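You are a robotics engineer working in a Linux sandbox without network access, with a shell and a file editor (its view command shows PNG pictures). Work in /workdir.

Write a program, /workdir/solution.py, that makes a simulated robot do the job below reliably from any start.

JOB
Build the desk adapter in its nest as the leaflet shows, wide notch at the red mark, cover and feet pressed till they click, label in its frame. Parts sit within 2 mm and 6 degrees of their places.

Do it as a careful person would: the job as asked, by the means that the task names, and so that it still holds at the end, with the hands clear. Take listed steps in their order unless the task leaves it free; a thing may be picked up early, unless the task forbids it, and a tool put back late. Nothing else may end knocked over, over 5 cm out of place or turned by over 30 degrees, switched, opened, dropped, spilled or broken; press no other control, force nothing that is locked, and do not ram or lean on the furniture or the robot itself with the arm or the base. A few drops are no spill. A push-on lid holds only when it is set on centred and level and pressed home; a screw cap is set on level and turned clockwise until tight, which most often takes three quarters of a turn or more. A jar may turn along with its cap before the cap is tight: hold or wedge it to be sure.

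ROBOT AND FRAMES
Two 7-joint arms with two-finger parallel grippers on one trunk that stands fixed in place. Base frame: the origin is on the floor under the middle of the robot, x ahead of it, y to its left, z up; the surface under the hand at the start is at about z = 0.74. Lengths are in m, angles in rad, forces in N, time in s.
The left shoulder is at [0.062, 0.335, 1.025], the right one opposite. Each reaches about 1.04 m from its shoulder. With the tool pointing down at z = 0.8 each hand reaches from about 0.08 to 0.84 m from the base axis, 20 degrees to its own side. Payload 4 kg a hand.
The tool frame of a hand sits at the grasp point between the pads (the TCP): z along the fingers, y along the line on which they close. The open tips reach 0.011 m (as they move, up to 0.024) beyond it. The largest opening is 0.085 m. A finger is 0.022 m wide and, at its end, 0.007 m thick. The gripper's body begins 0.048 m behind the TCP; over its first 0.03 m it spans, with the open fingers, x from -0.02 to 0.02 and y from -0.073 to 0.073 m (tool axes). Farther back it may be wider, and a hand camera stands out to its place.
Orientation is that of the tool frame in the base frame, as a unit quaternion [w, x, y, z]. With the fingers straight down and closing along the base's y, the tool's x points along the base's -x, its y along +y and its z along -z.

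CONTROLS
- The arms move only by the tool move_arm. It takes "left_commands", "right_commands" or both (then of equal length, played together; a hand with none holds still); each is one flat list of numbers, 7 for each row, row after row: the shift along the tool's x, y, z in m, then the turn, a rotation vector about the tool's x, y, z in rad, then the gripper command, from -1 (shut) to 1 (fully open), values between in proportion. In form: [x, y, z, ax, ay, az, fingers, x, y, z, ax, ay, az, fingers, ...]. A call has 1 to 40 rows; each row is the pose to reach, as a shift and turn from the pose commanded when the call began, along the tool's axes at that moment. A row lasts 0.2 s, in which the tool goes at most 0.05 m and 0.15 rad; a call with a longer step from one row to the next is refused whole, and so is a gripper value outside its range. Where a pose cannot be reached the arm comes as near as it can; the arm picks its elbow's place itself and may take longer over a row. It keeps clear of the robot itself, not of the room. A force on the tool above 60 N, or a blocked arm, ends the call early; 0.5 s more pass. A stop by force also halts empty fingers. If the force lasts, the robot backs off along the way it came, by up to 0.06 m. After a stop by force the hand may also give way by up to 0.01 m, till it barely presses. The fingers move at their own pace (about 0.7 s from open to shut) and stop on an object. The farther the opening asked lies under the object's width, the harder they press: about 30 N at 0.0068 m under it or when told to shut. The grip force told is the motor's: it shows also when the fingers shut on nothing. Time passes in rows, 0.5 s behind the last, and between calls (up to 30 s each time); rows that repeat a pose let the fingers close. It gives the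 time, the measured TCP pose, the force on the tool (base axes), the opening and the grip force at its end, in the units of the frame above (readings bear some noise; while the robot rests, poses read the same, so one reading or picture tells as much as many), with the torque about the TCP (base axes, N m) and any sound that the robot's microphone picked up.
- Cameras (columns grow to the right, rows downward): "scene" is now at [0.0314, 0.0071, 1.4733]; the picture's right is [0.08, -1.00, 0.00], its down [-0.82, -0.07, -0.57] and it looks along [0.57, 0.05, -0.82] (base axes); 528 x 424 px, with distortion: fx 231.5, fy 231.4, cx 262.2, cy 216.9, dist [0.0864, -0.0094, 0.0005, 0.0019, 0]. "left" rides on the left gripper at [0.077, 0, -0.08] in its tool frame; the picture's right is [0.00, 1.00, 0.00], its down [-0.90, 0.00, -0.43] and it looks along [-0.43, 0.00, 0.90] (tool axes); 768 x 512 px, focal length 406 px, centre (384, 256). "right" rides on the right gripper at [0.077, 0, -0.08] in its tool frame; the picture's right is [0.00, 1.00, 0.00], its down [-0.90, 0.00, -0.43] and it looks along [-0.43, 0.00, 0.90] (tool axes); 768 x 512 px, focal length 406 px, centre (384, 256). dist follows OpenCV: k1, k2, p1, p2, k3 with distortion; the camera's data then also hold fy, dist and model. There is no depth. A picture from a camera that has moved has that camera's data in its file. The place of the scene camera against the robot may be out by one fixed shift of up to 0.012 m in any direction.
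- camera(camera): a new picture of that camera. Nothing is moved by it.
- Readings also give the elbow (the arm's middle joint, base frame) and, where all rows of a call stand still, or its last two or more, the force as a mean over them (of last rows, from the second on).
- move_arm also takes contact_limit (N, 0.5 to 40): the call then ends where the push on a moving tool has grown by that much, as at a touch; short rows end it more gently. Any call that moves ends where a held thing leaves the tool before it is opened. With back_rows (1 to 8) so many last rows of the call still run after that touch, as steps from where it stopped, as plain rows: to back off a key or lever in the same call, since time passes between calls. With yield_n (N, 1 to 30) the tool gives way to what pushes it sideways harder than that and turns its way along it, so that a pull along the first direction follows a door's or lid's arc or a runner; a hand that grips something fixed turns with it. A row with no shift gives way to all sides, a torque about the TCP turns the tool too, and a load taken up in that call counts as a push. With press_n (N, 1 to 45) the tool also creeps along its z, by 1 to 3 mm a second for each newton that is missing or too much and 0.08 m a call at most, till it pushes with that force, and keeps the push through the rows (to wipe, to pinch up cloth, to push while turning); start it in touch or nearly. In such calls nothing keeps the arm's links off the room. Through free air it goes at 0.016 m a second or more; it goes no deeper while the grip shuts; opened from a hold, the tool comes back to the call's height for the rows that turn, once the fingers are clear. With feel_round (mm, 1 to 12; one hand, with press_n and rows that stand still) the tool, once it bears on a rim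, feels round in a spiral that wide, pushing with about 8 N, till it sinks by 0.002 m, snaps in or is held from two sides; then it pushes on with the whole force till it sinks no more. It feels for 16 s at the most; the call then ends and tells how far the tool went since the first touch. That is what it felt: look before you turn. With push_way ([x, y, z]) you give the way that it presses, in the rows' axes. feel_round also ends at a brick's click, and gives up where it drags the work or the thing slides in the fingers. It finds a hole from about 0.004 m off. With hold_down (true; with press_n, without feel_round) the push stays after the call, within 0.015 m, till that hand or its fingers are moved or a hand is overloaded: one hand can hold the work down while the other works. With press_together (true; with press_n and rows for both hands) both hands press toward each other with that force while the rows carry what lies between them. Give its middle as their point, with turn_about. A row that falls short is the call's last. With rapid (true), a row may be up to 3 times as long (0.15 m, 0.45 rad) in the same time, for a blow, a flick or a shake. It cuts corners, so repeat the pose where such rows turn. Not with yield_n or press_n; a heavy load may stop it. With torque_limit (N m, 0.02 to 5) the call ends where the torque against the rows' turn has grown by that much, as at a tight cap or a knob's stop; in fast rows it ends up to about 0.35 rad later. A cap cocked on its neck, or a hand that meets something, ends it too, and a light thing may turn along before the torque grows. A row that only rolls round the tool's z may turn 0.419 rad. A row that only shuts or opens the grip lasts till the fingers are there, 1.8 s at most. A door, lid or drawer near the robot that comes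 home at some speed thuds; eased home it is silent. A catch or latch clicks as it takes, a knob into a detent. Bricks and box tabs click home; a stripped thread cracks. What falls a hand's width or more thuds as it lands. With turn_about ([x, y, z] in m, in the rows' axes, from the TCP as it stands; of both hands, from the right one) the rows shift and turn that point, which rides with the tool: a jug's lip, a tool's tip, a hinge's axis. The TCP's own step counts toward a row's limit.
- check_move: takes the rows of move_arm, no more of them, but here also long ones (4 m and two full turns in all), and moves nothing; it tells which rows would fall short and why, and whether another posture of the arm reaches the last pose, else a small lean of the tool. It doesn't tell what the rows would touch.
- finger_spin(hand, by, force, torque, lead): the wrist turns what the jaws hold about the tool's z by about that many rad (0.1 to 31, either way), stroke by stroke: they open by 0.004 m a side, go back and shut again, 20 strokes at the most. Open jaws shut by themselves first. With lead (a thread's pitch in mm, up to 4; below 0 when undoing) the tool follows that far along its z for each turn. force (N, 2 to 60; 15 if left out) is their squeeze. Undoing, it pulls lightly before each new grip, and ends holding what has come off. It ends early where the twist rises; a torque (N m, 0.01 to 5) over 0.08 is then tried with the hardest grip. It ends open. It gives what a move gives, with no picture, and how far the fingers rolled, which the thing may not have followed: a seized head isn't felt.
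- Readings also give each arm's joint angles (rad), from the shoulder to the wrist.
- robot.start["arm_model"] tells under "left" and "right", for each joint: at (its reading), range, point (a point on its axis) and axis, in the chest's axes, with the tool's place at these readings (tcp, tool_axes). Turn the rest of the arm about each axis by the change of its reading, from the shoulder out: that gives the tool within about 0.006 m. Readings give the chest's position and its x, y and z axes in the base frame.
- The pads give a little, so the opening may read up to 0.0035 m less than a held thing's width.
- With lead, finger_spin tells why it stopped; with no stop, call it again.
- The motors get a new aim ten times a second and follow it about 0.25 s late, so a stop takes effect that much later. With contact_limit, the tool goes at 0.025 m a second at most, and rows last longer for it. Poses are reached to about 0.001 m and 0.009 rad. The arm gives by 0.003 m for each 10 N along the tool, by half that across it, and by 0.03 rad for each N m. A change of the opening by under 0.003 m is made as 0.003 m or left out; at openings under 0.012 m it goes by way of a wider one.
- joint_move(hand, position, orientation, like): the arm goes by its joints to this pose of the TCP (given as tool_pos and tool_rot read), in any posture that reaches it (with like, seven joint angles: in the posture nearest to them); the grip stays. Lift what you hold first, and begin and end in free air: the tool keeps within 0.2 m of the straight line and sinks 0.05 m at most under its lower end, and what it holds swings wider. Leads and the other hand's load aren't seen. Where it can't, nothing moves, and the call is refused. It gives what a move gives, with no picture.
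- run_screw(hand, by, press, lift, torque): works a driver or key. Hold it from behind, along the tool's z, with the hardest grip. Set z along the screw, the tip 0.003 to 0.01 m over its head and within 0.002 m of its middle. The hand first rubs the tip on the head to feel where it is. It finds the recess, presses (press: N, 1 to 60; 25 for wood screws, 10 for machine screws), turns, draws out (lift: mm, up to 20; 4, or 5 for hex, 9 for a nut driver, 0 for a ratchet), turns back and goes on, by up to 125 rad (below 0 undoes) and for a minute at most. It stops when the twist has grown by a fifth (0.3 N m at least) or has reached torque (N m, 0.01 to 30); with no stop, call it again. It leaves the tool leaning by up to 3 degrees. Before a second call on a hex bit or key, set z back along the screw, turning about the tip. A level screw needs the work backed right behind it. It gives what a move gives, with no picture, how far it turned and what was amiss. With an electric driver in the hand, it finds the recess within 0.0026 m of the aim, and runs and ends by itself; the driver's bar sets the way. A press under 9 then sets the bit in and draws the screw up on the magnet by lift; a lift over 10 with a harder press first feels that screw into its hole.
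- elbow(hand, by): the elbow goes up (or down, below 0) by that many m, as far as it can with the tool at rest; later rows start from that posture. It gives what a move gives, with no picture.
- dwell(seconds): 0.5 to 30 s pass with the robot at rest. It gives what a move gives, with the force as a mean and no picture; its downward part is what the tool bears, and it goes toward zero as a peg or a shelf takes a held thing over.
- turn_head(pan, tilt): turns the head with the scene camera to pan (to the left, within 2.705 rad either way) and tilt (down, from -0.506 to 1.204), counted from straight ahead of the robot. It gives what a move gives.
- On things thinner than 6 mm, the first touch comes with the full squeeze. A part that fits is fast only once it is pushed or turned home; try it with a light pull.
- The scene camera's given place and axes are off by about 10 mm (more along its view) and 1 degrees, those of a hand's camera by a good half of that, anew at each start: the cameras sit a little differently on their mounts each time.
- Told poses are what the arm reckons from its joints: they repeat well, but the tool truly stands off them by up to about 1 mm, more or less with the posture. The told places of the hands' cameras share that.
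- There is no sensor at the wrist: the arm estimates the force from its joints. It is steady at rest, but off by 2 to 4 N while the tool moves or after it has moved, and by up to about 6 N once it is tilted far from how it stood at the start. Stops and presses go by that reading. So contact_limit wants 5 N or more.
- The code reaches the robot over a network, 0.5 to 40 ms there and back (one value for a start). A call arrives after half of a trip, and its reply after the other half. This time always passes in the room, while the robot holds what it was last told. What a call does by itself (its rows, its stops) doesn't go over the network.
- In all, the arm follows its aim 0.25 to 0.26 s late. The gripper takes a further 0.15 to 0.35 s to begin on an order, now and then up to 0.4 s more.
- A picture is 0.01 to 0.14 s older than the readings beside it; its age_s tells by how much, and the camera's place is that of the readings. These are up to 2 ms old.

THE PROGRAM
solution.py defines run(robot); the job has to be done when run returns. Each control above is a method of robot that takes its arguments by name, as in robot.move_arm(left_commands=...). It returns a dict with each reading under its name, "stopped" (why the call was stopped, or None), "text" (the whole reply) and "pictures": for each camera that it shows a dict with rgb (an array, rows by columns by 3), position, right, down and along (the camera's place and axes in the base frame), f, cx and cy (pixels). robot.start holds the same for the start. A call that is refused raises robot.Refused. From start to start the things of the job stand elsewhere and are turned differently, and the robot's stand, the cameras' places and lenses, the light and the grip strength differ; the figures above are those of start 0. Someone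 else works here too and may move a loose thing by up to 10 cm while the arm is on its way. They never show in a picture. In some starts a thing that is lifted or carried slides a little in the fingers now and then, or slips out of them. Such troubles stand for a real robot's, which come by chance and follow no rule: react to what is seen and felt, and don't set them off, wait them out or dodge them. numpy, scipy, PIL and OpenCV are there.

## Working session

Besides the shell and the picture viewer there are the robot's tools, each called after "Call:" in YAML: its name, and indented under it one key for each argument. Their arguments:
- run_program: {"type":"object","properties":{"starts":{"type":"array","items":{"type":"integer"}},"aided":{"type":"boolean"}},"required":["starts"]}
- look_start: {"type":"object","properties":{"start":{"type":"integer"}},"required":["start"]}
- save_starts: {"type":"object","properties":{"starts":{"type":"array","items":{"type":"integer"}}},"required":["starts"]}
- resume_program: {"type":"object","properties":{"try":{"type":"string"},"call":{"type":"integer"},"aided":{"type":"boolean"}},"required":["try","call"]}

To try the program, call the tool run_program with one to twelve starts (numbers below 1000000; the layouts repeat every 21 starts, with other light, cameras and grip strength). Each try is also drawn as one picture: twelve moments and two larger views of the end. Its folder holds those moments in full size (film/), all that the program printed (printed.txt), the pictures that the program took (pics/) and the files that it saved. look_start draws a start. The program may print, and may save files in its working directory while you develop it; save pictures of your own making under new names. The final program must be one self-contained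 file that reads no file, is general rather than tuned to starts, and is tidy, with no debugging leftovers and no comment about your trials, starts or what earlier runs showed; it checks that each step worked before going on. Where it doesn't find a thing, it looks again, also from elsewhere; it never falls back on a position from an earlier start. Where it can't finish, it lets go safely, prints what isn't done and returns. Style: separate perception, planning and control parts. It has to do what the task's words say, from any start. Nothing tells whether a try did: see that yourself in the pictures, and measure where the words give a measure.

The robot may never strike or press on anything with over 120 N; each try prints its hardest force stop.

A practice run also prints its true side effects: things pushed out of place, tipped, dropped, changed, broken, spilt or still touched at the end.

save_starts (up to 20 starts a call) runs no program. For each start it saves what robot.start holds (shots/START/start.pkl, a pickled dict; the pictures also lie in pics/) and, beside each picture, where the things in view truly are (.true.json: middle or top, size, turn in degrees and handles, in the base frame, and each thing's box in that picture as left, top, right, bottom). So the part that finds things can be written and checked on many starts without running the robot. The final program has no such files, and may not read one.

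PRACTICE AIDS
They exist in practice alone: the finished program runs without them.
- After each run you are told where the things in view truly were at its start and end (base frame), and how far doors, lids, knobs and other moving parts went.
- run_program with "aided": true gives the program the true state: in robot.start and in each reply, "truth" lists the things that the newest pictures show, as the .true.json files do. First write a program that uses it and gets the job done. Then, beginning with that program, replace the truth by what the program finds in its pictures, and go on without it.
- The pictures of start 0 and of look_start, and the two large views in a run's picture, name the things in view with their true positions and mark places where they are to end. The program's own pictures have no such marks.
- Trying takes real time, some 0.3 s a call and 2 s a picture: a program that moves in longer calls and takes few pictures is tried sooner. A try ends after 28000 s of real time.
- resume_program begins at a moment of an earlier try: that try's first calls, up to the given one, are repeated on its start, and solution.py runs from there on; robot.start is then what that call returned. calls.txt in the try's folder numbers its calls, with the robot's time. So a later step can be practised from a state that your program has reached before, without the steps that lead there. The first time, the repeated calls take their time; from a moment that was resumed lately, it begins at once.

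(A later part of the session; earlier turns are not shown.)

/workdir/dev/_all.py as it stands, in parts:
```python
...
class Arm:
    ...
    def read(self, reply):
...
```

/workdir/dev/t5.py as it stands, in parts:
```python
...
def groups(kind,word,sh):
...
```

```bash
cd /workdir/dev; cat > st1.py <<'EOF'
import re,glob,sys,collections
R=collections.defaultdict(list)
for d in sorted(sum((glob.glob('/workdir/runs/%03d_start*'%int(r)) for r in sys.argv[1:]),[])):
    kind=None
    try: L=open(d+'/log.txt').read().split('\n')
    except: continue
    for l in L:
        if '=== STEP' in l: kind=l.split()[-1]
        if ' plan ' in l: plan=l; slid=0; ms=[]; ev=''
        if 'SLID' in l: ev+='s'
        if ' probe ' in l and 'pick' in ev: ev+='p'
        if ' pick True' in l: ev='pick'; ms=[]
        if 'feel' in l: ev+='F'
        m=re.search(r'miss \[([^\]]*)\]',l)
        if m: ms.append([float(x) for x in m.group(1).split()])
        if 'set_in' in l:
            hd=re.search(r"'(left|right)'.*lean (\S+) roll \S+ head (\S+)",plan).groups()
            R[kind].append('%-8s %s %-6s %4s %-5s %-14s aim %s  1st %s  last %s'%(d.split('/')[-1].replace('_start','.'),hd[0][0],hd[1],hd[2],l.split()[3],ev[4:],*[' '.join('%5.1f'%v for v in ms[min(k,len(ms)-1)][:3]) for k in(1,2,99)]))
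for k,v in R.items():
    print(k); print('\n'.join(v))
EOF
python st1.py 25
```

```text
shell
025.1    r -0/0      0 True  p              aim  -0.1   0.6  17.8  1st  -0.4   0.1  -0.5  last  -0.4   0.1  -0.5
025.11   l -0/0      0 True  p              aim  -0.3   0.1  16.3  1st   0.3   0.3  -0.5  last   0.3   0.3  -0.5
025.17   r 8/8      -0 True  p              aim   0.6  -0.9  17.1  1st   0.3   0.5  -0.4  last   0.3   0.5  -0.4
025.20   l -0/0      0 True  p              aim   0.6   0.5  17.6  1st   0.1  -0.2  -0.4  last   0.1  -0.2  -0.4
025.3    r 8/8      -0 True  p              aim   0.1  -0.8  17.3  1st   0.2   0.4  -0.3  last   0.2   0.4  -0.3
025.4    r -0/0     -0 True  sp             aim   0.2   0.6  18.2  1st   0.3   0.4  -0.5  last   0.3   0.4  -0.5
channel
025.1    r 0/0      -0 True  ppsF           aim  -0.1   0.2  22.8  1st  -0.4   0.7   3.0  last   0.7  -2.5  -1.0
025.11   l -0/0      0 True  ppsF           aim  -0.3   0.3  22.4  1st  -0.2   0.5   3.6  last   0.5  -2.1  -1.1
025.17   r 8/8       0 True  p              aim   0.8  -0.2  21.6  1st   0.2   0.2  -0.8  last   0.2   0.2  -0.8
025.20   r -0/0      0 False pspFsFs        aim   0.5   0.1  22.4  1st  -0.4   1.9   2.8  last  -1.1   0.5   1.6
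025.20   l 0/0       1 False ps             aim   0.5   0.3  22.3  1st   0.5   1.3   2.5  last   0.2   1.3   2.9
025.20   l 0/0       1 True  ppF            aim  -0.3  -0.9  22.0  1st   0.6   0.9  14.6  last   0.3  -2.5  -1.5
025.3    l 15/15    -0 True  p              aim   0.1   0.3  21.8  1st   0.5   0.2  -0.5  last   0.5   0.2  -0.5
025.4    l -0/0      0 True  ppF            aim   0.4   0.2  22.2  1st   0.5   1.3   3.9  last   0.5  -2.1  -0.3
board
025.1    r 0/-0    -90 True  ppFs           aim   0.3   0.5  27.9  1st   0.1   1.2   4.7  last  -0.8   0.7  -0.4
025.11   l -0/-0   -90 True  ppsF           aim   0.4   0.2  27.5  1st  -0.3   0.4  20.4  last   0.5  -1.5  -0.6
025.11   l -0/-0   -90 True  ppF            aim  -0.2   0.3  27.9  1st  -0.2   0.8   4.5  last   0.1  -2.0  -0.6
025.17   l 0/-0     90 True  p              aim   0.2   0.1  27.8  1st   0.1   0.5  -0.0  last   0.1   0.5  -0.0
025.20   r 0/0     -90 True  ppFsF          aim   0.9   0.1  27.6  1st   0.6   1.0  20.3  last  -0.5   0.5  -1.1
025.3    l 0/-0    -90 True  ps             aim   0.8   0.1  28.0  1st   0.5   0.4  -0.1  last   0.5   0.4  -0.1
025.4    l -0/0    -90 True  ppFs           aim  -0.6  -0.3  28.0  1st  -0.4   0.6  20.4  last   0.3  -1.2  -0.1
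block
025.1    r -0/0     -0 True  p              aim  -0.9  -0.0  21.8  1st   0.1   0.1  -0.5  last   0.1   0.1  -0.5
025.11   r -0/0      0 True  p              aim  -0.6   0.3  22.4  1st  -0.0  -0.6  -0.5  last  -0.0  -0.6  -0.5
025.17   r -0/0      0 True  p              aim  -0.1  -0.4  22.3  1st  -0.1   0.1  -0.3  last  -0.1   0.1  -0.3
025.20   r 0/0       1 True  p              aim  -0.1  -0.4  21.9  1st  -0.2  -0.8  -0.9  last  -0.2  -0.8  -0.9
025.3    r 15/15     0 True  p              aim  -0.8   1.0  22.6  1st  -0.1  -0.3  -0.6  last  -0.1  -0.3  -0.6
025.4    l -8/-8     0 True  p              aim  -0.0   0.3  22.1  1st  -0.1  -0.4  -0.4  last  -0.1  -0.4  -0.4
inlet
025.1    r 8/8      -0 True  p              aim   0.4   0.3  22.7  1st  -0.1   0.5  -0.2  last  -0.1   0.5  -0.2
025.11   l 8/8       0 True  p              aim  -0.1   0.4  22.9  1st   0.3   0.3  -0.5  last   0.3   0.3  -0.5
025.17   l 9/8       0 True  p              aim  -0.1   0.2  21.1  1st   0.4   0.9  -0.2  last   0.4   0.9  -0.2
025.20   r 0/0       1 True  p              aim   0.8   0.1  22.5  1st   0.1  -0.3  -0.7  last   0.1  -0.3  -0.7
025.3    l 15/15    -0 True  p              aim  -0.2   0.0  21.9  1st  -0.0   0.1  -0.3  last  -0.0   0.1  -0.3
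025.4    r 8/8       0 True  p              aim   0.3  -0.7  21.8  1st  -0.1  -0.1  -0.2  last  -0.1  -0.1  -0.2
pad
025.1    l 8/8     -90 False pppp           aim   0.6  -0.3   9.3  1st   0.0   0.1   3.5  last   0.4   0.5   3.3
025.1    r -0/0    -90 True  p              aim   0.3   0.2   9.4  1st   0.2   0.5   1.1  last   0.2   0.5   1.1
025.11   l 0/-0    -90 False ppppp          aim   0.3   0.1   9.0  1st  -0.4   0.8   2.8  last  -0.1   0.2   2.8
025.11   l -15/-15  -90 True  pp             aim   0.2   0.0   8.7  1st   0.4   0.0   1.7  last   0.2   0.0  -0.1
025.17   l 0/-0    -90 False p              aim  -0.3  -0.0   9.1  1st   0.1   0.6   1.7  last  -1.1   0.6   0.1
025.20   l 8/8     -90 False ppppp          aim   0.5   0.3   9.4  1st  -0.0   0.6   3.2  last   0.2   0.5   3.3
025.20   l -0/-0   -90 True  ppp            aim  -0.1   0.2   9.4  1st   0.1   0.2  -1.6  last  -0.2  -0.2   0.1
025.4    l -0/-0   -91 False ppppp          aim  -0.4   0.2   8.8  1st   0.0  -0.1   2.7  last   0.2  -0.0   2.8
025.4    l 15/15    89 True  p              aim  -0.1   0.5   8.7  1st  -0.3   0.4   0.8  last  -0.3   0.4   0.8
can
025.1    r 8/8      90 True  p              aim   0.1  -0.2  29.0  1st  -0.2  -0.2   0.6  last  -0.2  -0.2   0.6
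025.11   l 8/8      90 True  pp             aim   0.3   0.3  29.4  1st  -0.0  -0.4  19.3  last  -0.2   0.5   0.5
025.20   r 0/0     -90 True  p              aim  -0.1   0.1  29.1  1st   0.5  -0.1   0.6  last   0.5  -0.1   0.6
025.4    r 0/-0    -91 True  sp             aim  -0.7   0.6  30.1  1st  -0.4  -0.2   1.0  last  -0.4  -0.2   1.0
cover
025.1    l -8/-8   180 True  psps           aim  -0.4   0.3  22.1  1st   0.3   0.6   7.6  last   0.5   0.0   1.4
025.11   l -0/0     -0 False pspsFsF        aim   0.0   0.3  21.9  1st   0.5  -0.1   7.9  last  -0.9  -1.4   4.3
025.11   l 0/0       0 False ppFsF          aim  -0.2  -0.2  21.8  1st   0.1   1.0   9.2  last  -1.7   1.1   4.6
025.11   l 0/0       0 True  ppF            aim   0.6   0.1  22.4  1st   0.6   1.1   9.2  last  -0.9  -1.6  -0.4
025.20   l -0/0      1 True  p              aim   0.5  -0.1  22.8  1st   0.4   0.2   1.1  last   0.4   0.2   1.1
025.4    l 0/0       0 True  pp             aim   0.3  -0.2  21.7  1st   0.1   1.0   9.1  last  -0.1  -0.0   1.3
foot
025.1    r 15/15   -22 True  pF             aim   0.3  -1.1   9.4  1st  -0.7   0.2   2.8  last  -0.7   0.2   2.8
025.1    l 15/15   -45 True  p              aim  -0.3  -0.0   9.4  1st   0.5  -0.3   2.0  last   0.5  -0.3   2.0
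025.1    r 15/15    -0 True  p              aim  -0.3   0.2  10.4  1st  -0.5  -0.7   0.6  last  -0.5  -0.7   0.6
025.1    l 15/15   -68 True  p              aim  -0.3   0.4   9.8  1st  -0.0   0.3   1.9  last  -0.0   0.3   1.9
025.11   l 0/0       0 True  p              aim  -0.4  -0.5  10.8  1st  -0.2  -0.3   0.2  last  -0.2  -0.3   0.2
025.11   l -0/0      0 True  p              aim  -0.7  -0.5   9.6  1st   0.4  -0.3   0.2  last   0.4  -0.3   0.2
025.11   l 8/8    -157 True  p              aim  -0.1  -0.4  10.3  1st  -0.4  -0.4   0.3  last  -0.4  -0.4   0.3
025.11   l 22/-20  -22 True  p              aim  -0.0   0.2   9.7  1st   0.4   0.8   1.9  last   0.4   0.8   1.9
025.20   r -0/0      0 True  pF             aim   0.2  -0.0  10.2  1st  -0.1  -0.5  -0.0  last  -0.1  -0.5  -0.0
025.20   l 0/0       1 True  p              aim   0.4   0.4   9.5  1st   0.5  -0.4   0.1  last   0.5  -0.4   0.1
025.20   l 0/0       1 True  sp             aim   0.4   0.4   9.9  1st   0.4   0.6   0.3  last   0.4   0.6   0.3
025.20   r 22/-20  -22 True  p              aim   0.1  -0.2  10.1  1st   0.1  -0.1   0.9  last   0.1  -0.1   0.9
025.4    l 0/0      -0 True  p              aim  -1.5   0.1   9.8  1st  -0.0  -0.1   0.3  last  -0.0  -0.1   0.3
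025.4    l 8/8    -135 True  p              aim   0.1   0.7   9.4  1st  -0.3   0.4   0.2  last  -0.3   0.4   0.2
025.4    l 0/0      -0 True  p              aim  -0.0   0.9  10.0  1st   0.1  -0.2   0.3  last   0.1  -0.2   0.3
025.4    l 22/-20   22 True  pF             aim   0.4  -0.0  10.7  1st  -0.5   1.1   2.1  last  -0.5   1.1   2.1
```

```bash
cd /workdir/dev; wc -l src/*
```

```text
   112 src/00_geometry.py
   114 src/10_shape.py
   218 src/11_models.py
    82 src/12_kinds.py
    39 src/13_room.py
   196 src/20_vision.py
   143 src/21_find.py
   137 src/22_bench.py
   164 src/23_close.py
    73 src/40_linkage.py
   287 src/41_grips.py
   137 src/60_arm.py
   209 src/61_hands.py
   116 src/62_label.py
   207 src/80_job.py
  2234 total
```

```bash
cd /workdir/dev; cat src/00_geometry.py src/10_shape.py src/11_models.py
```

```text
"""Builds the desk adapter in its nest.

Geometry and Models hold the arithmetic and the shapes of the things. Perception finds the things
in the pictures of the hand cameras, Planning chooses hands, grips and ways, Control moves the arms,
and Job goes through the leaflet, checking each step before the next.

Poses are 4x4 matrices in the base frame. Each part's own origin is the middle of its underside,
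and its own y points to the red mark once it is in its place.
"""
import itertools
import re
from contextlib import suppress
from dataclasses import dataclass, replace
from functools import cached_property, lru_cache

import cv2
import numpy as np
from scipy.spatial.transform import Rotation

# ======================================================================================== Geometry

MM = 1e-3
DEG = np.pi / 180
EX, EY, EZ = np.eye(3)
QUADRANTS = ((1, 1), (-1, 1), (-1, -1), (1, -1))
norm, inv = np.linalg.norm, np.linalg.inv


def turn(vector):
    """Rotation matrix of a rotation vector."""
    return cv2.Rodrigues(np.asarray(vector, float))[0]


def turn_of(R):
    return Rotation.from_matrix(R).as_rotvec()


def swing(a, b):
    """The shortest turn from the direction a to the direction b, as a rotation vector."""
    axis = np.cross(a, b)
    return unit(axis) * np.arctan2(norm(axis), a @ b)


def frame(p=(0, 0, 0), R=None):
    T = np.eye(4)
    T[:3, 3] = p
    if R is not None:
        T[:3, :3] = R
    return T


def flat(x, y, z, yaw=0.0):
    return frame((x, y, z), turn(EZ * yaw))


def carry(T, points):
    return np.asarray(points) @ T[:3, :3].T + T[:3, 3]


def raised(T, height):
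    return frame(EZ * height) @ T


def backed(T, distance):
    """The tool pose drawn back along the fingers."""
    return T @ frame(-EZ * distance)


def step_between(A, B):
    """Shift and rotation vector that lead from A to B, in the axes of A."""
    D = inv(A) @ B
    return np.r_[D[:3, 3], turn_of(D[:3, :3])]


def stepped(A, step):
    return A @ frame(step[:3], turn(step[3:]))


def gap_between(A, B):
    step = step_between(A, B)
    return norm(step[:3]), norm(step[3:])


def blend(A, B, share):
    return stepped(A, step_between(A, B) * share)


def unit(v):
    return v / (norm(v, axis=-1, keepdims=True) + 1e-12)


def wrap(angle, period=2 * np.pi):
    return (angle + period / 2) % period - period / 2


def yaw_of(T):
    return np.arctan2(T[1, 0] - T[0, 1], T[0, 0] + T[1, 1])


def tilt_of(T):
    return np.arccos(np.clip(T[2, 2], -1, 1))


def grid(*axes):
    """All combinations of values from -half to half, for each (half, step)."""
    ranges = [np.arange(-round(half / step), round(half / step) + 1) * step for half, step in axes]
    return np.stack(np.meshgrid(*ranges, indexing='ij'), -1).reshape(-1, len(axes))


def hand_axes(heading, lean=0.0):
    """Fingers down, the camera on the side of `heading`, the fingers leant toward that side."""
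    return turn(EZ * heading) @ np.diag([1.0, -1.0, -1.0]) @ turn(EY * lean)
# ========================================================================================== Models


class Shape:
    """Sampled edges of a thing, boxes that fill it and spots of its colours. Built in mm, kept in m."""

    def __init__(self, spacing=1.5):
        self.spacing = spacing
        self.rows, self.blocks, self.dabs = [], [], []

    def count(self, length):
        return max(1, int(round(length / self.spacing)))

    def line(self, a, b, radius=0.0, out=EZ, span=0.0, tag=0):
        """An edge; with a radius, the outline of a round bar, seen within `span` degrees of `out`."""
        a, b = np.array(a, float), np.array(b, float)
        n = self.count(norm(b - a))
        limit = np.cos(np.radians(span)) if radius else -2.0
        for s in (np.arange(n) + 0.5) / n:
            self.rows.append([*(a + s * (b - a)), *unit(b - a), radius, *unit(np.array(out, float)), limit, tag])

    def path(self, points, closed=False, **kw):
        points = list(points)
        for a, b in zip(points, points[1:] + points[:closed]):
            self.line(a, b, **kw)

    def outline(self, hx, hy, z, cut=0.0, y=0.0, **kw):
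        """A level rectangle without its corners."""
        for s in (-1, 1):
            self.line((s * hx, y - hy + cut, z), (s * hx, y + hy - cut, z), **kw)
            self.line((cut - hx, y + s * hy, z), (hx - cut, y + s * hy, z), **kw)

    def ring(self, centre, radius, axis=2, tag=0):
        u, v = np.eye(3)[(axis + 1) % 3], np.eye(3)[(axis + 2) % 3]
        n = max(12, self.count(2 * np.pi * radius))
        for a in np.arange(n) * 2 * np.pi / n:
            point = np.array(centre) + radius * (u * np.cos(a) + v * np.sin(a))
            self.rows.append([*point, *(v * np.cos(a) - u * np.sin(a)), 0, *EZ, -2, tag])

    def rod(self, a, b, radius, **kw):
        """The two outlines of a cylinder, and its filling."""
        a, b = np.array(a, float), np.array(b, float)
        for sign in (1, -1):
            self.line(a, b, radius=sign * radius, span=180, **kw)
        axis = int(np.argmax(abs(b - a)))
        for wide in (0.38, 0.7, 0.92):
            half = np.roll([0, wide, np.sqrt(1 - wide ** 2)], axis) * radius
            self.block(a - half, b + half)

    def block(self, a, b):
        self.blocks.append([np.minimum(a, b), np.maximum(a, b)])

    def box(self, hx, hy, z0, z1, y=0.0, cut=0.5):
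        self.block((-hx, y - hy, z0), (hx, y + hy, z1))
        self.outline(hx, hy, z1, cut, y)
        self.outline(hx, hy, z0, cut, y)
        for sx, sy in QUADRANTS:
            self.line((sx * hx, y + sy * hy, z0 + cut), (sx * hx, y + sy * hy, z1 - cut))

    def slab(self, hx, hy, z0, z1, fillet):
        """A box with rounded upper edges."""
        self.block((-hx, -hy, z0), (hx, hy, z1 - fillet))
        self.block((fillet - hx, fillet - hy, z0), (hx - fillet, hy - fillet, z1))
        self.outline(hx, hy, z0 + 0.3, 4)
        for k in (-1, 1):
            x, y, z = k * (hx - fillet), k * (hy - fillet), z1 - fillet
            self.line((x, 4 - hy, z), (x, hy - 4, z), fillet, (k, 0, 1), 45)
            self.line((4 - hx, y, z), (hx - 4, y, z), fillet, (0, k, 1), 45)

    def paint(self, tint, a, b, count=3, normal=(0, 0, 0)):
        """Spots of this tint on the face from corner a to b; with a normal, they count only while it points up."""
        shares = (np.arange(count) + 0.5) / count
        for point in itertools.product(*([p] if p == q else p + (q - p) * shares for p, q in zip(a, b))):
            self.dabs.append((point, normal, tint))

    def paint_box(self, tint, hx, hy, height):
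        for k, z in ((-1, 0), (1, height)):
            self.paint(tint, (k * hx, -hy, 0), (k * hx, hy, height), 4, k * EX)
            self.paint(tint, (-hx, k * hy, 0), (hx, k * hy, height), 4, k * EY)
            self.paint(tint, (-hx, -hy, z), (hx, hy, z), 4, k * EZ)

    def done(self):
        spots, self.normals, self.tints = (np.array([dab[k] for dab in self.dabs]) for k in range(3))
        self.spots = spots * MM
        rows = np.array(self.rows)
        self.point, self.tangent, self.radius = rows[:, :3] * MM, rows[:, 3:6], rows[:, 6] * MM
        self.out, self.limit, self.tag = rows[:, 7:10], rows[:, 10], rows[:, 11].astype(int)
        self.boxes = np.array(self.blocks, float).reshape(-1, 2, 3) * MM
        self.bounds = np.array([self.boxes[:, 0].min(0), self.boxes[:, 1].max(0)])
        self.corners = np.array(list(itertools.product(*self.bounds.T)))
        return self

    def hides(self, points, eye, grow=-0.12 * MM):
        """Which points are hidden from the eye, both in the shape's own frame."""
        near, far = 0.0, 1.0
        for k in range(3):
            way = eye[k] - points[:, k, None]
            way = 1.0 / np.where(abs(way) < 1e-9, 1e-9, way)
            a, b = ((self.boxes[:, end, k] + margin - points[:, k, None]) * way for end, margin in enumerate((-grow, grow)))
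            near, far = np.maximum(near, np.minimum(a, b)), np.minimum(far, np.maximum(a, b))
        return (far > near).any(1)

    def shown_spots(self, T, eye):
        """Which colour spots count for this eye while the shape stands at T."""
        lit = (self.normals @ T[2, :3] > 0.5) | ~self.normals.any(1)
        return lit & ~self.hides(self.spots, carry(inv(T), eye), -0.2 * MM)

    def seen_from(self, eye):
        """The edge points for this eye, and which of them the shape itself leaves in sight."""
        side = unit(np.cross(self.tangent, eye - self.point))
        facing = (side * self.out).sum(1)
        side *= np.where(self.limit > -1, np.sign(facing), 1.0)[:, None]
        points = self.point + side * self.radius[:, None]
        return points, (abs(facing) >= self.limit) & ~self.hides(points, eye)
END = 1  # tags the edges that tell one end of a thing from the other
NOTCHES = 10.76, 6.9  # half widths of the wide and of the narrow notch, in mm
WIDEST = 0.085
MOUNT = frame((0.077, 0, -0.0797), turn(-EY * 0.4449) @ turn(EZ * np.pi / 2))


def tip_beyond(width):
    """How far the finger tips reach beyond the TCP at this opening."""
    return 0.0241 - 0.055 + np.sqrt(0.055 ** 2 - (width / 2 - 0.0062) ** 2)


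@lru_cache(64)
def finger_shape(width):
    s = Shape(0.8)
    end, half, corner = tip_beyond(width) / MM + 1.0, 10.93, 5.12
    root, bend = end - 37.5, end - corner
    for side in (-1, 1):
        inner, seam, outer = (side * (width / MM / 2 + depth) for depth in (0.12, 1.66, 6.76))
        s.block((-half, inner + side * 0.2, root), (half, outer - side * 0.2, bend))
        s.block((corner - half, inner + side * 0.2, root), (half - corner, outer - side * 0.2, end))
        s.block((-7, outer, root), (7, outer + side * 6, end - 14))
        s.block((-half, inner + side * 2, root - 30), (half - 1, outer + side * 25, root - 1))
        for x, y in ((half, outer), (half, seam), (-half, inner)):
            s.line((x, y, root + 1), (x, y, bend))
        s.line((corner - half, inner, end), (half - corner, inner, end))
        s.line((half, seam + side * 0.5, root), (half, outer - side * 0.5, root))
        s.line((half - 1, inner, root), (1 - half, inner, root))
        s.line((half - corner, inner + side, bend), (half - corner, outer - side, bend), corner, (1, 0, 1), 45)
        s.path([(corner - half - corner * np.cos(a), inner, bend + corner * np.sin(a)) for a in np.arange(5) * np.pi / 8])
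    return s.done()


def nest_shape():
    s = Shape(2.0)
    s.slab(58, 86, 0, 12, 2.4)
    for quadrant in QUADRANTS:
        m = np.array([*quadrant, 1])
        for x, y, z in ((31.4, 64.2, 21.9), (29.4, 62.3, 12)):
            s.path(m * [(x, 35.8, z), (40.9, 35.8, z), (40.9, 73.5, z), (13.85, 73.5, z), (13.85, y, z), (x, y, z)], True)
        s.path(m * [(29.4, 35.8, 18.9), (29.4, 62.3, 18.9), (13.85, 62.3, 18.9)])
        for x, y, z in ((31.4, 64.2, 21.9), (29.4, 62.3, 18.9)):
            s.block(m * (x, 35.8, 12), m * (40.9, 73.5, z))
            s.block(m * (13.85, y, 12), m * (40.9, 73.5, z))
        s.ring(m * (49.3, 76.7, 12.7), 4.05)
        s.ring(m * (49.3, 76.7, 14.1), 1.4)
    s.outline(11.2, 8, 17.9, 2, 73.1, tag=END)
    s.block((-11.2, 65.1, 12), (11.2, 81.1, 17.9))
    s.paint('red', (-9, 67, 17.9), (9, 79, 17.9))
    s.paint('beige', (-11, -81, 12), (11, -65, 12), 2)
    s.paint('beige', (-58, -74, 12), (58, 74, 12), 6)
    return s.done()


def shell_shape():
    s = Shape()
    s.block((-28, -61, 0), (28, 61, 3))
    s.paint('dark', (-25, -38, 3), (25, 38, 3), 4)
    for k, notch, pocket in ((1, 10.76, 12.5), (-1, 6.65, 8.5)):
        s.block((k * 25.9, -57.5, 0), (k * 29, 57.5, 18))
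        s.line((k * 29, -57.5, 18), (k * 29, 57.5, 18))
        s.line((k * 25.9, -58.9, 18), (k * 25.9, 58.9, 18))
        s.line((k * 25.9, -38.6, 3), (k * 25.9, 38.6, 3))
        s.line((k * 27, -57.5, 2), (k * 27, 57.5, 2), 2, (k, 0, -1), 45)
        s.line((-24.5, k * 60, 2), (24.5, k * 60, 2), 2, (0, k, -1), 45)
        s.block((-notch, k * 58.9, 0), (notch, k * 62, 9.5))
        s.path([(-notch, k * 58.9, 9.5), (notch, k * 58.9, 9.5), (notch, k * 62, 9.5), (-notch, k * 62, 9.5)], True, tag=END)
        s.block((-25.9, k * 42.6, 0), (25.9, k * 44.8, 12.3))
        s.block((-25.9, k * 38.6, 0), (25.9, k * 42.6, 7.1))
        for y, z in ((42.6, 12.3), (44.8, 12.3), (38.6, 7.1), (38.6, 3), (42.6, 7.1)):
            s.line((-25.9, k * y, z), (25.9, k * y, z))
        for j in (1, -1):
            m = np.array([j, k, 1])
            s.block(m * (notch, 58.9, 0), m * (27.8, 62, 18))
            s.paint('dark', m * (15, 48, 14.1), m * (27, 60, 14.1), 2)
            s.line(m * (25.9, 58.9, 18), m * (notch, 58.9, 18))
            s.path(m * [(notch, 62, 18), (24.5, 62, 18), (27.7, 60.7, 18), (29, 57.5, 18)])
            s.path(m * [(notch, 58.9, 9.5), (notch, 58.9, 18), (notch, 62, 18), (notch, 62, 9.5)], tag=END)
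            s.block(m * (pocket, 44.8, 0), m * (pocket + 2.35, 58.9, 14.1))
            for x in (pocket, pocket + 2.35):
                s.line(m * (x, 44.8, 14.1), m * (x, 58.9, 14.1), tag=END)
            s.line(m * (24.5, 57.5, 2), m * (24.5, 57.5, 17), 4.5, (j, k, 0), 45)
    return s.done()


def channel_shape():
    s = Shape()
    s.block((-25.5, -38, 0), (25.5, 38, 1))
    s.paint('amber', (-24.5, -38, 1), (24.5, 38, 1), 5)
    for k in (1, -1):
        s.block((k * 24.5, -38, 0), (k * 25.5, 38, 24))
        s.paint('amber', (k * 24.5, -38, 1), (k * 24.5, 38, 24))
        for x, z in ((25.5, 24), (24.5, 24), (25.5, 0), (24.5, 1)):
            s.line((k * x, -38, z), (k * x, 38, z))
        s.line((-25.5, k * 38, 1), (25.5, k * 38, 1))
        for x in (-25.5, -24.5, 24.5, 25.5):
            s.line((x, k * 38, 1), (x, k * 38, 24))
    return s.done()


def board_shape():
    s = Shape(1.2)
    s.block((-23.5, -42, 0), (23.5, 42, 1.6))
    s.outline(23.5, 42, 1.6, 0.5)
    s.block((-16.7, -10.9, 1.6), (16.7, 11.2, 20.5))
    s.block((-9, -15.2, 4.6), (9, 15.6, 17.4))
    for k in (1, -1):
        s.line((k * 16.2, -8.3, 20), (k * 16.2, 8.7, 20), 1, (k, 0, 1), 45)
        for half, y, z in ((16.2, 9.5, 21), (15.2, 11.05, 20.8), (9, 15.4, 17.4)):
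            s.line((-half, 0.2 + k * y, z), (half, 0.2 + k * y, z))
        for x in (-17.2, 17.2):
            s.line((x, 0.2 + k * 9.5, 3.6), (x, 0.2 + k * 9.5, 19))
    s.paint('yellow', (-17, -9, 21), (17, 9, 21), 4)
    for k in (1, -1):
        s.paint('yellow', (-8, k * 13.3, 17.4), (8, k * 13.3, 17.4), 2)
    s.paint('brown', (-16, 30, 13.5), (16, 38, 13.5))
    s.rod((-16.7, 34, 7.6), (16.55, 34, 7.6), 5.9, tag=END)
    for x in (-16.7, 16.55):
        s.ring((x, 34, 7.6), 5.9, axis=0, tag=END)
    for x in (-14.03, -3.1, 7.83):
        s.rod((x, -34.8, 1.6), (x, -34.8, 13), 4.27, tag=END)
        s.ring((x, -34.8, 13), 3.04, tag=END)
    return s.done()


def plug_shape(tint, half, nose, facing, pins=()):
    s = Shape(0.8)
    s.box(half, 6.66, 0.4, 23.2, cut=1.0)
    s.block((1.5 - half, -5.1, 0), (half - 1.5, 5.1, 24))
    s.paint_box(tint, half, 6.7, 24)
    back, front = facing * 6.66, facing * 9.55
    s.paint('black', (-nose, front, 7), (nose, front, 20), 2)
    s.paint('black', (-nose, facing * 8.3, 20.2), (nose, facing * 8.3, 20.2), 6)
    s.block((-nose, 0, 7), (nose, front, 20.2))
    s.path([(-nose, front, 7), (-nose, front, 20.2), (nose, front, 20.2), (nose, front, 7)], True, tag=END)
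    s.line((-nose, back, 20.2), (nose, back, 20.2), tag=END)
    for x in (-nose, nose):
        s.path([(x, back, 7), (x, back, 20.2), (x, front, 20.2)], tag=END)
    for x in pins:
        s.ring((x, front, 12.5), 1.24, axis=1, tag=END)
    return s.done()


def box_shape(tint, hx, hy, height):
    s = Shape(1.0)
    s.box(hx, hy, 0, height)
    s.paint_box(tint, hx, hy, height)
    return s.done()


def pad_shape():
    s = Shape(1.0)
    s.block((-11.5, -11.5, 0.3), (11.5, 11.5, 2.7))
    s.block((-10, -10, 0), (10, 10, 3))
    for k, (z, up) in itertools.product((1, -1), ((0.6, -1), (2.4, 1))):
        s.line((k * 11.4, -11, z), (k * 11.4, 11, z), 0.6, (k, 0, up), 45)
        s.line((-11, k * 11.4, z), (11, k * 11.4, z), 0.6, (0, k, up), 45)
    s.paint_box('blue', 12, 12, 3)
    return s.done()


def foot_shape():
    s = Shape(0.6)
    s.rod((0, 0, 3.9), (0, 0, 10.5), 6.47)
    s.rod((0, 0, 0), (0, 0, 3.9), 1.8, tag=END)
    s.block((-3.8, -3.8, 4), (3.8, 3.8, 12))
    s.ring((0, 0, 0), 1.8, tag=END)
    s.ring((0, 0, 3.9), 6.47)
    s.ring((0, 0, 10.5), 6.47)
    s.ring((0, 0, 12), 5.48, tag=END)
    s.paint('grey', (-5, -5, 12), (5, 5, 12), 4, EZ)
    s.paint('grey', (-5, -5, 4), (5, 5, 4), 4, -EZ)
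    for a in np.arange(12) * np.pi / 6:
        x, y = 6.5 * np.cos(a), 6.5 * np.sin(a)
        s.paint('grey', (x, y, 4), (x, y, 10.5), 2, (np.cos(a), np.sin(a), 0))
    return s.done()


def label_shape():
    s = Shape(1.0)
    s.block((-17, -28, 0.5), (17, 28, 0.9))
    s.outline(17.15, 28.2, 0.9, 0.5)
    s.paint('white', (-17, -28, 0.9), (17, 28, 0.9), 5)
    return s.done()


def feeder_shape():
    s = Shape(2.5)
    s.slab(60, 55, 0, 75, 3)
    s.block((-50, -63, 73), (50, -55, 75))
    s.line((-50, -63, 75), (50, -63, 75), tag=END)
    s.paint('slate', (-60, -20, 75), (60, 55, 75), 5)
    for k in (1, -1):
        s.paint('slate', (k * 22, -55, 75), (k * 60, -20, 75), 2)
    s.paint('white', (-15, -53, 75.4), (15, -33, 75.4), 2)
    return s.done()


def cover_shape():
    s = Shape()
    s.block((-27, -60, 4.5), (27, 60, 20))
    s.block((-29, -58, 0), (29, 58, 18))
    s.block((-25, -62, 4.5), (25, 62, 18))
    for k, notch in zip((1, -1), NOTCHES):
        s.line((k * 27, -58, 18), (k * 27, 58, 18), 2, (k, 0, 1), 45)
        s.line((-25, k * 60, 18), (25, k * 60, 18), 2, (0, k, 1), 45)
        s.line((k * 29, -58, 0.1), (k * 29, 58, 0.1))
        s.line((-notch, k * 62, 4.3), (notch, k * 62, 4.3))
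        for j in (1, -1):
            m = np.array([j, k, 1])
            s.block(m * (notch, 59, 0), m * (27.8, 62, 5.5))
            s.line(m * (notch, 62, 0.1), m * (25, 62, 0.1))
            s.line(m * (25, 58, 1), m * (25, 58, 18), 4, (j, k, 0), 45)
            s.ring(m * (19.14, 49.33, 20), 5.9)
            s.ring(m * (19.14, 49.33, 20), 2.4)
    s.paint('dark', (-29, -62, 20), (29, 62, 20), 6)
    s.outline(18, 29.3, 20, 0.5)
    s.outline(19, 30.3, 20, 0.5)
    return s.done()
```

```bash
cd /workdir/dev; cat src/12_kinds.py src/13_room.py
```

```text
@dataclass(eq=False)
class Kind:
    """A kind of thing: how it looks, how it may lie and how it is held. Lengths are in m."""
    name: str
    shape: Shape
    tint: str
    face: tuple  # half sizes and height of the face that shows the tint from above
    widths: tuple = ()  # across the jaws when they close along its x and along its y; 0 where they can't
    hold: tuple = ()  # height at which it is held, and the lowest that the fingers may go when it is set in
    alike: int = 1  # in how many turns about its own z it is the same; 0 if it is round
    count: int = 1
    stand: float = 0.0  # height over the bench at which it is offered
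    tumbles: tuple = ()  # other ways in which it can lie, as turns about its own x and y in degrees


def mm(*values):
    return tuple(value * MM for value in values)


ON_ANY_SIDE = ((90, 0), (-90, 0), (0, 90), (0, -90), (180, 0))
NEST = Kind('nest', nest_shape(), 'beige', mm(58, 86, 12))
FEEDER = Kind('label feeder', feeder_shape(), 'slate', mm(60, 55, 75))
SHELL = Kind('lower shell', shell_shape(), 'dark', mm(29, 62, 12), mm(58, 0), mm(11, 3))
CHANNEL = Kind('shield channel', channel_shape(), 'amber', mm(24, 38, 4), mm(51, 0), mm(21, 16), alike=2)
BOARD = Kind('circuit board', board_shape(), 'yellow', mm(17, 15, 21), mm(34.2, 30.8), mm(13, 7))
BLOCK = Kind('output block', plug_shape('orange', 8, 5.6, -1), 'orange', mm(8, 6.7, 24), mm(16, 16.3), mm(20, 15.8),
             tumbles=ON_ANY_SIDE)
INLET = Kind('inlet', plug_shape('grey', 11.92, 9.74, 1, (-4.36, 4.36)), 'grey', mm(12, 6.7, 24), mm(24, 16.3),
             mm(20, 15.8), tumbles=ON_ANY_SIDE)
PAD = Kind('thermal pad', pad_shape(), 'blue', mm(12, 12, 3), mm(0, 24), mm(1.5, -3.5), alike=4, stand=0.018)
CAN = Kind('shield can', box_shape('copper', 19.25, 17.25, 23.8), 'copper', mm(19.5, 17.5, 24), mm(39, 35), mm(17, 10), alike=2,
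           tumbles=((90, 0), (0, 90)))
COVER = Kind('cover', cover_shape(), 'dark', mm(29, 62, 20), mm(58, 0), mm(12, 4))
FOOT = Kind('rubber foot', foot_shape(), 'grey', mm(6, 6, 12), mm(13, 0), mm(8, 3.7), alike=0, count=4,
            tumbles=((180, 0), (90, 0), (41.6, 0)))
LABEL = Kind('label', label_shape(), 'white', mm(17, 28, 0.9), alike=2)


@dataclass(eq=False)
class Step:
    """One step of the leaflet: a part, the thing that takes it, and its place on that thing."""
    kind: Kind
    base: Kind
    place: tuple
    entry: float  # height over its place from which it may touch something
    jaws: int = 0  # its own axis along which the jaws must close to find room
    snap: float = 0.0  # height over its place at which it rests until it is pressed
    press: float = 0.0  # force that makes it click
    wall: tuple = (0, 0, 0)  # a small shift toward the wall along which it is slid down
    guided: bool = True  # whether it goes down only where it belongs


STEPS = [Step(SHELL, NEST, mm(0, 0, 12), 10 * MM),
         Step(CHANNEL, SHELL, mm(0, 0, 3), 15 * MM),
         Step(BOARD, SHELL, mm(0, 0, 7), 20.5 * MM, jaws=1),
         Step(BLOCK, SHELL, mm(0, -51.85, 3), 15 * MM, wall=mm(0, -0.9, 0)),
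         Step(INLET, SHELL, mm(0, 51.85, 3), 15 * MM, wall=mm(0, 0.9, 0)),
         Step(PAD, BOARD, mm(0, 0, 21), 2 * MM, jaws=1, guided=False),
         Step(CAN, BOARD, mm(0, 0, 1.6), 22.5 * MM, jaws=1),
         Step(COVER, SHELL, mm(0, 0, 18), 15 * MM, snap=3 * MM, press=30),
         *(Step(FOOT, COVER, mm(19.14 * sx, 49.33 * sy, 17), 3 * MM, snap=1.5 * MM, press=25) for sx, sy in QUADRANTS)]
LABEL_STEP = Step(LABEL, COVER, mm(0, 0, 20), 0)
LABEL_ON_FEEDER = frame(mm(0, -59, 75))

# Ranges of lightness, redness and blueness, as logarithms against the green mat's, with grey at zero.
TINTS = {
    'mat': ((-1.2, 0.5), (-0.55, -0.17), (-0.3, -0.03)),
    'black': ((-3.0, -0.6), (-0.3, 0.2), (-0.2, 0.2)),
    'dark': ((-3.0, -0.15), (-0.15, 0.08), (-0.03, 0.22)),
    'slate': ((-0.8, 0.1), (-0.1, 0.02), (0.02, 0.14)),
    'grey': ((-0.25, 0.65), (-0.07, 0.05), (-0.04, 0.08)),
    'white': ((0.2, 1.2), (-0.12, 0.1), (-0.12, 0.08)),
    'beige': ((0.05, 0.9), (-0.03, 0.12), (-0.2, -0.06)),
    'red': ((-1.2, 0.7), (0.17, 1.6), (-0.2, 0.2)),
    'brown': ((-1.5, 0.2), (0.1, 0.8), (-0.5, 0.0)),
    'pink': ((-0.5, 0.4), (0.22, 0.38), (0.0, 0.14)),
    'blue': ((-0.2, 0.7), (-0.6, -0.25), (0.1, 0.4)),
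    'yellow': ((0.15, 1.0), (-0.08, 0.12), (-1.6, -0.45)),
    'amber': ((-0.7, 0.5), (0.2, 0.45), (-1.7, -0.6)),
    'orange': ((-0.8, 0.5), (0.48, 0.85), (-1.4, -0.4)),
    'copper': ((-1.1, 0.8), (0.17, 0.53), (-0.62, -0.24)),
}
def clearance(balls, solids, rough=False):
    """The least room between balls (x, y, z, radius) and solids (shape, pose), up to 30 mm."""
    least = 30 * MM
    for shape, T in solids:
        local = (balls[:, :3] - T[:3, 3]) @ T[:3, :3]
        room = norm(local - np.clip(local, *shape.bounds), axis=1) - balls[:, 3]
        near = room < least
        if near.any() and len(shape.boxes) > 1 and not rough:
            local = local[near, None]
            room = norm(local - np.clip(local, shape.boxes[:, 0], shape.boxes[:, 1]), axis=2) - balls[near, 3:]
        least = min(least, room.min())
    return least


def balls_at(T, balls):
    return np.c_[carry(T, balls[:, :3]), balls[:, 3]]


@lru_cache(64)
def hand_balls(width):
    """Balls along the outline of the hand at this opening, in the tool frame."""
    w, end = width / MM / 2, tip_beyond(width) / MM + 1
    pad = [(11, end - 37), (11, end - 5.1), (9.5, end - 1.5), (5.8, end), (0, end)]
    chains = [([(x, w + depth, z) for x, z in pad], 0, 3) for depth in (0.2, 3.4, 6.8)]
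    chains += [([(0, w + 11, end - 16), (5, w + 11, end - 16), (5, w + 11, end - 37)], 3, 5),
               ([(8, w + 11, end - 40), (8, w + 26, end - 59), (8, 57 + w / 7, -70 - w / 2)], 9, 8),
               ([(14, w + 7, end - 52), (14, 13, -84)], 9, 8)]
    balls = [(sx * x, sy * y, z, radius) for path, radius, spacing in chains for a, b in zip(path, path[1:])
             for x, y, z in np.linspace(a, b, int(norm(np.subtract(a, b)) / spacing) + 2) for sx, sy in QUADRANTS]
    balls += [(77, y, -92, 30) for y in (-12, 12)] + [(50, 0, z, 45) for z in (-150, -200)]
    balls += [(0, 0, z, 50) for z in range(-120, -340, -30)]
    return np.unique(np.round(balls, 3), axis=0) * MM


@lru_cache(16)
def shape_balls(shape):
    """Points all through the box that holds a shape."""
    axes = [np.linspace(low, high, int((high - low) / (10 * MM)) + 2) for low, high in shape.bounds.T]
    return np.array(list(itertools.product(*axes, [0.0])))
```

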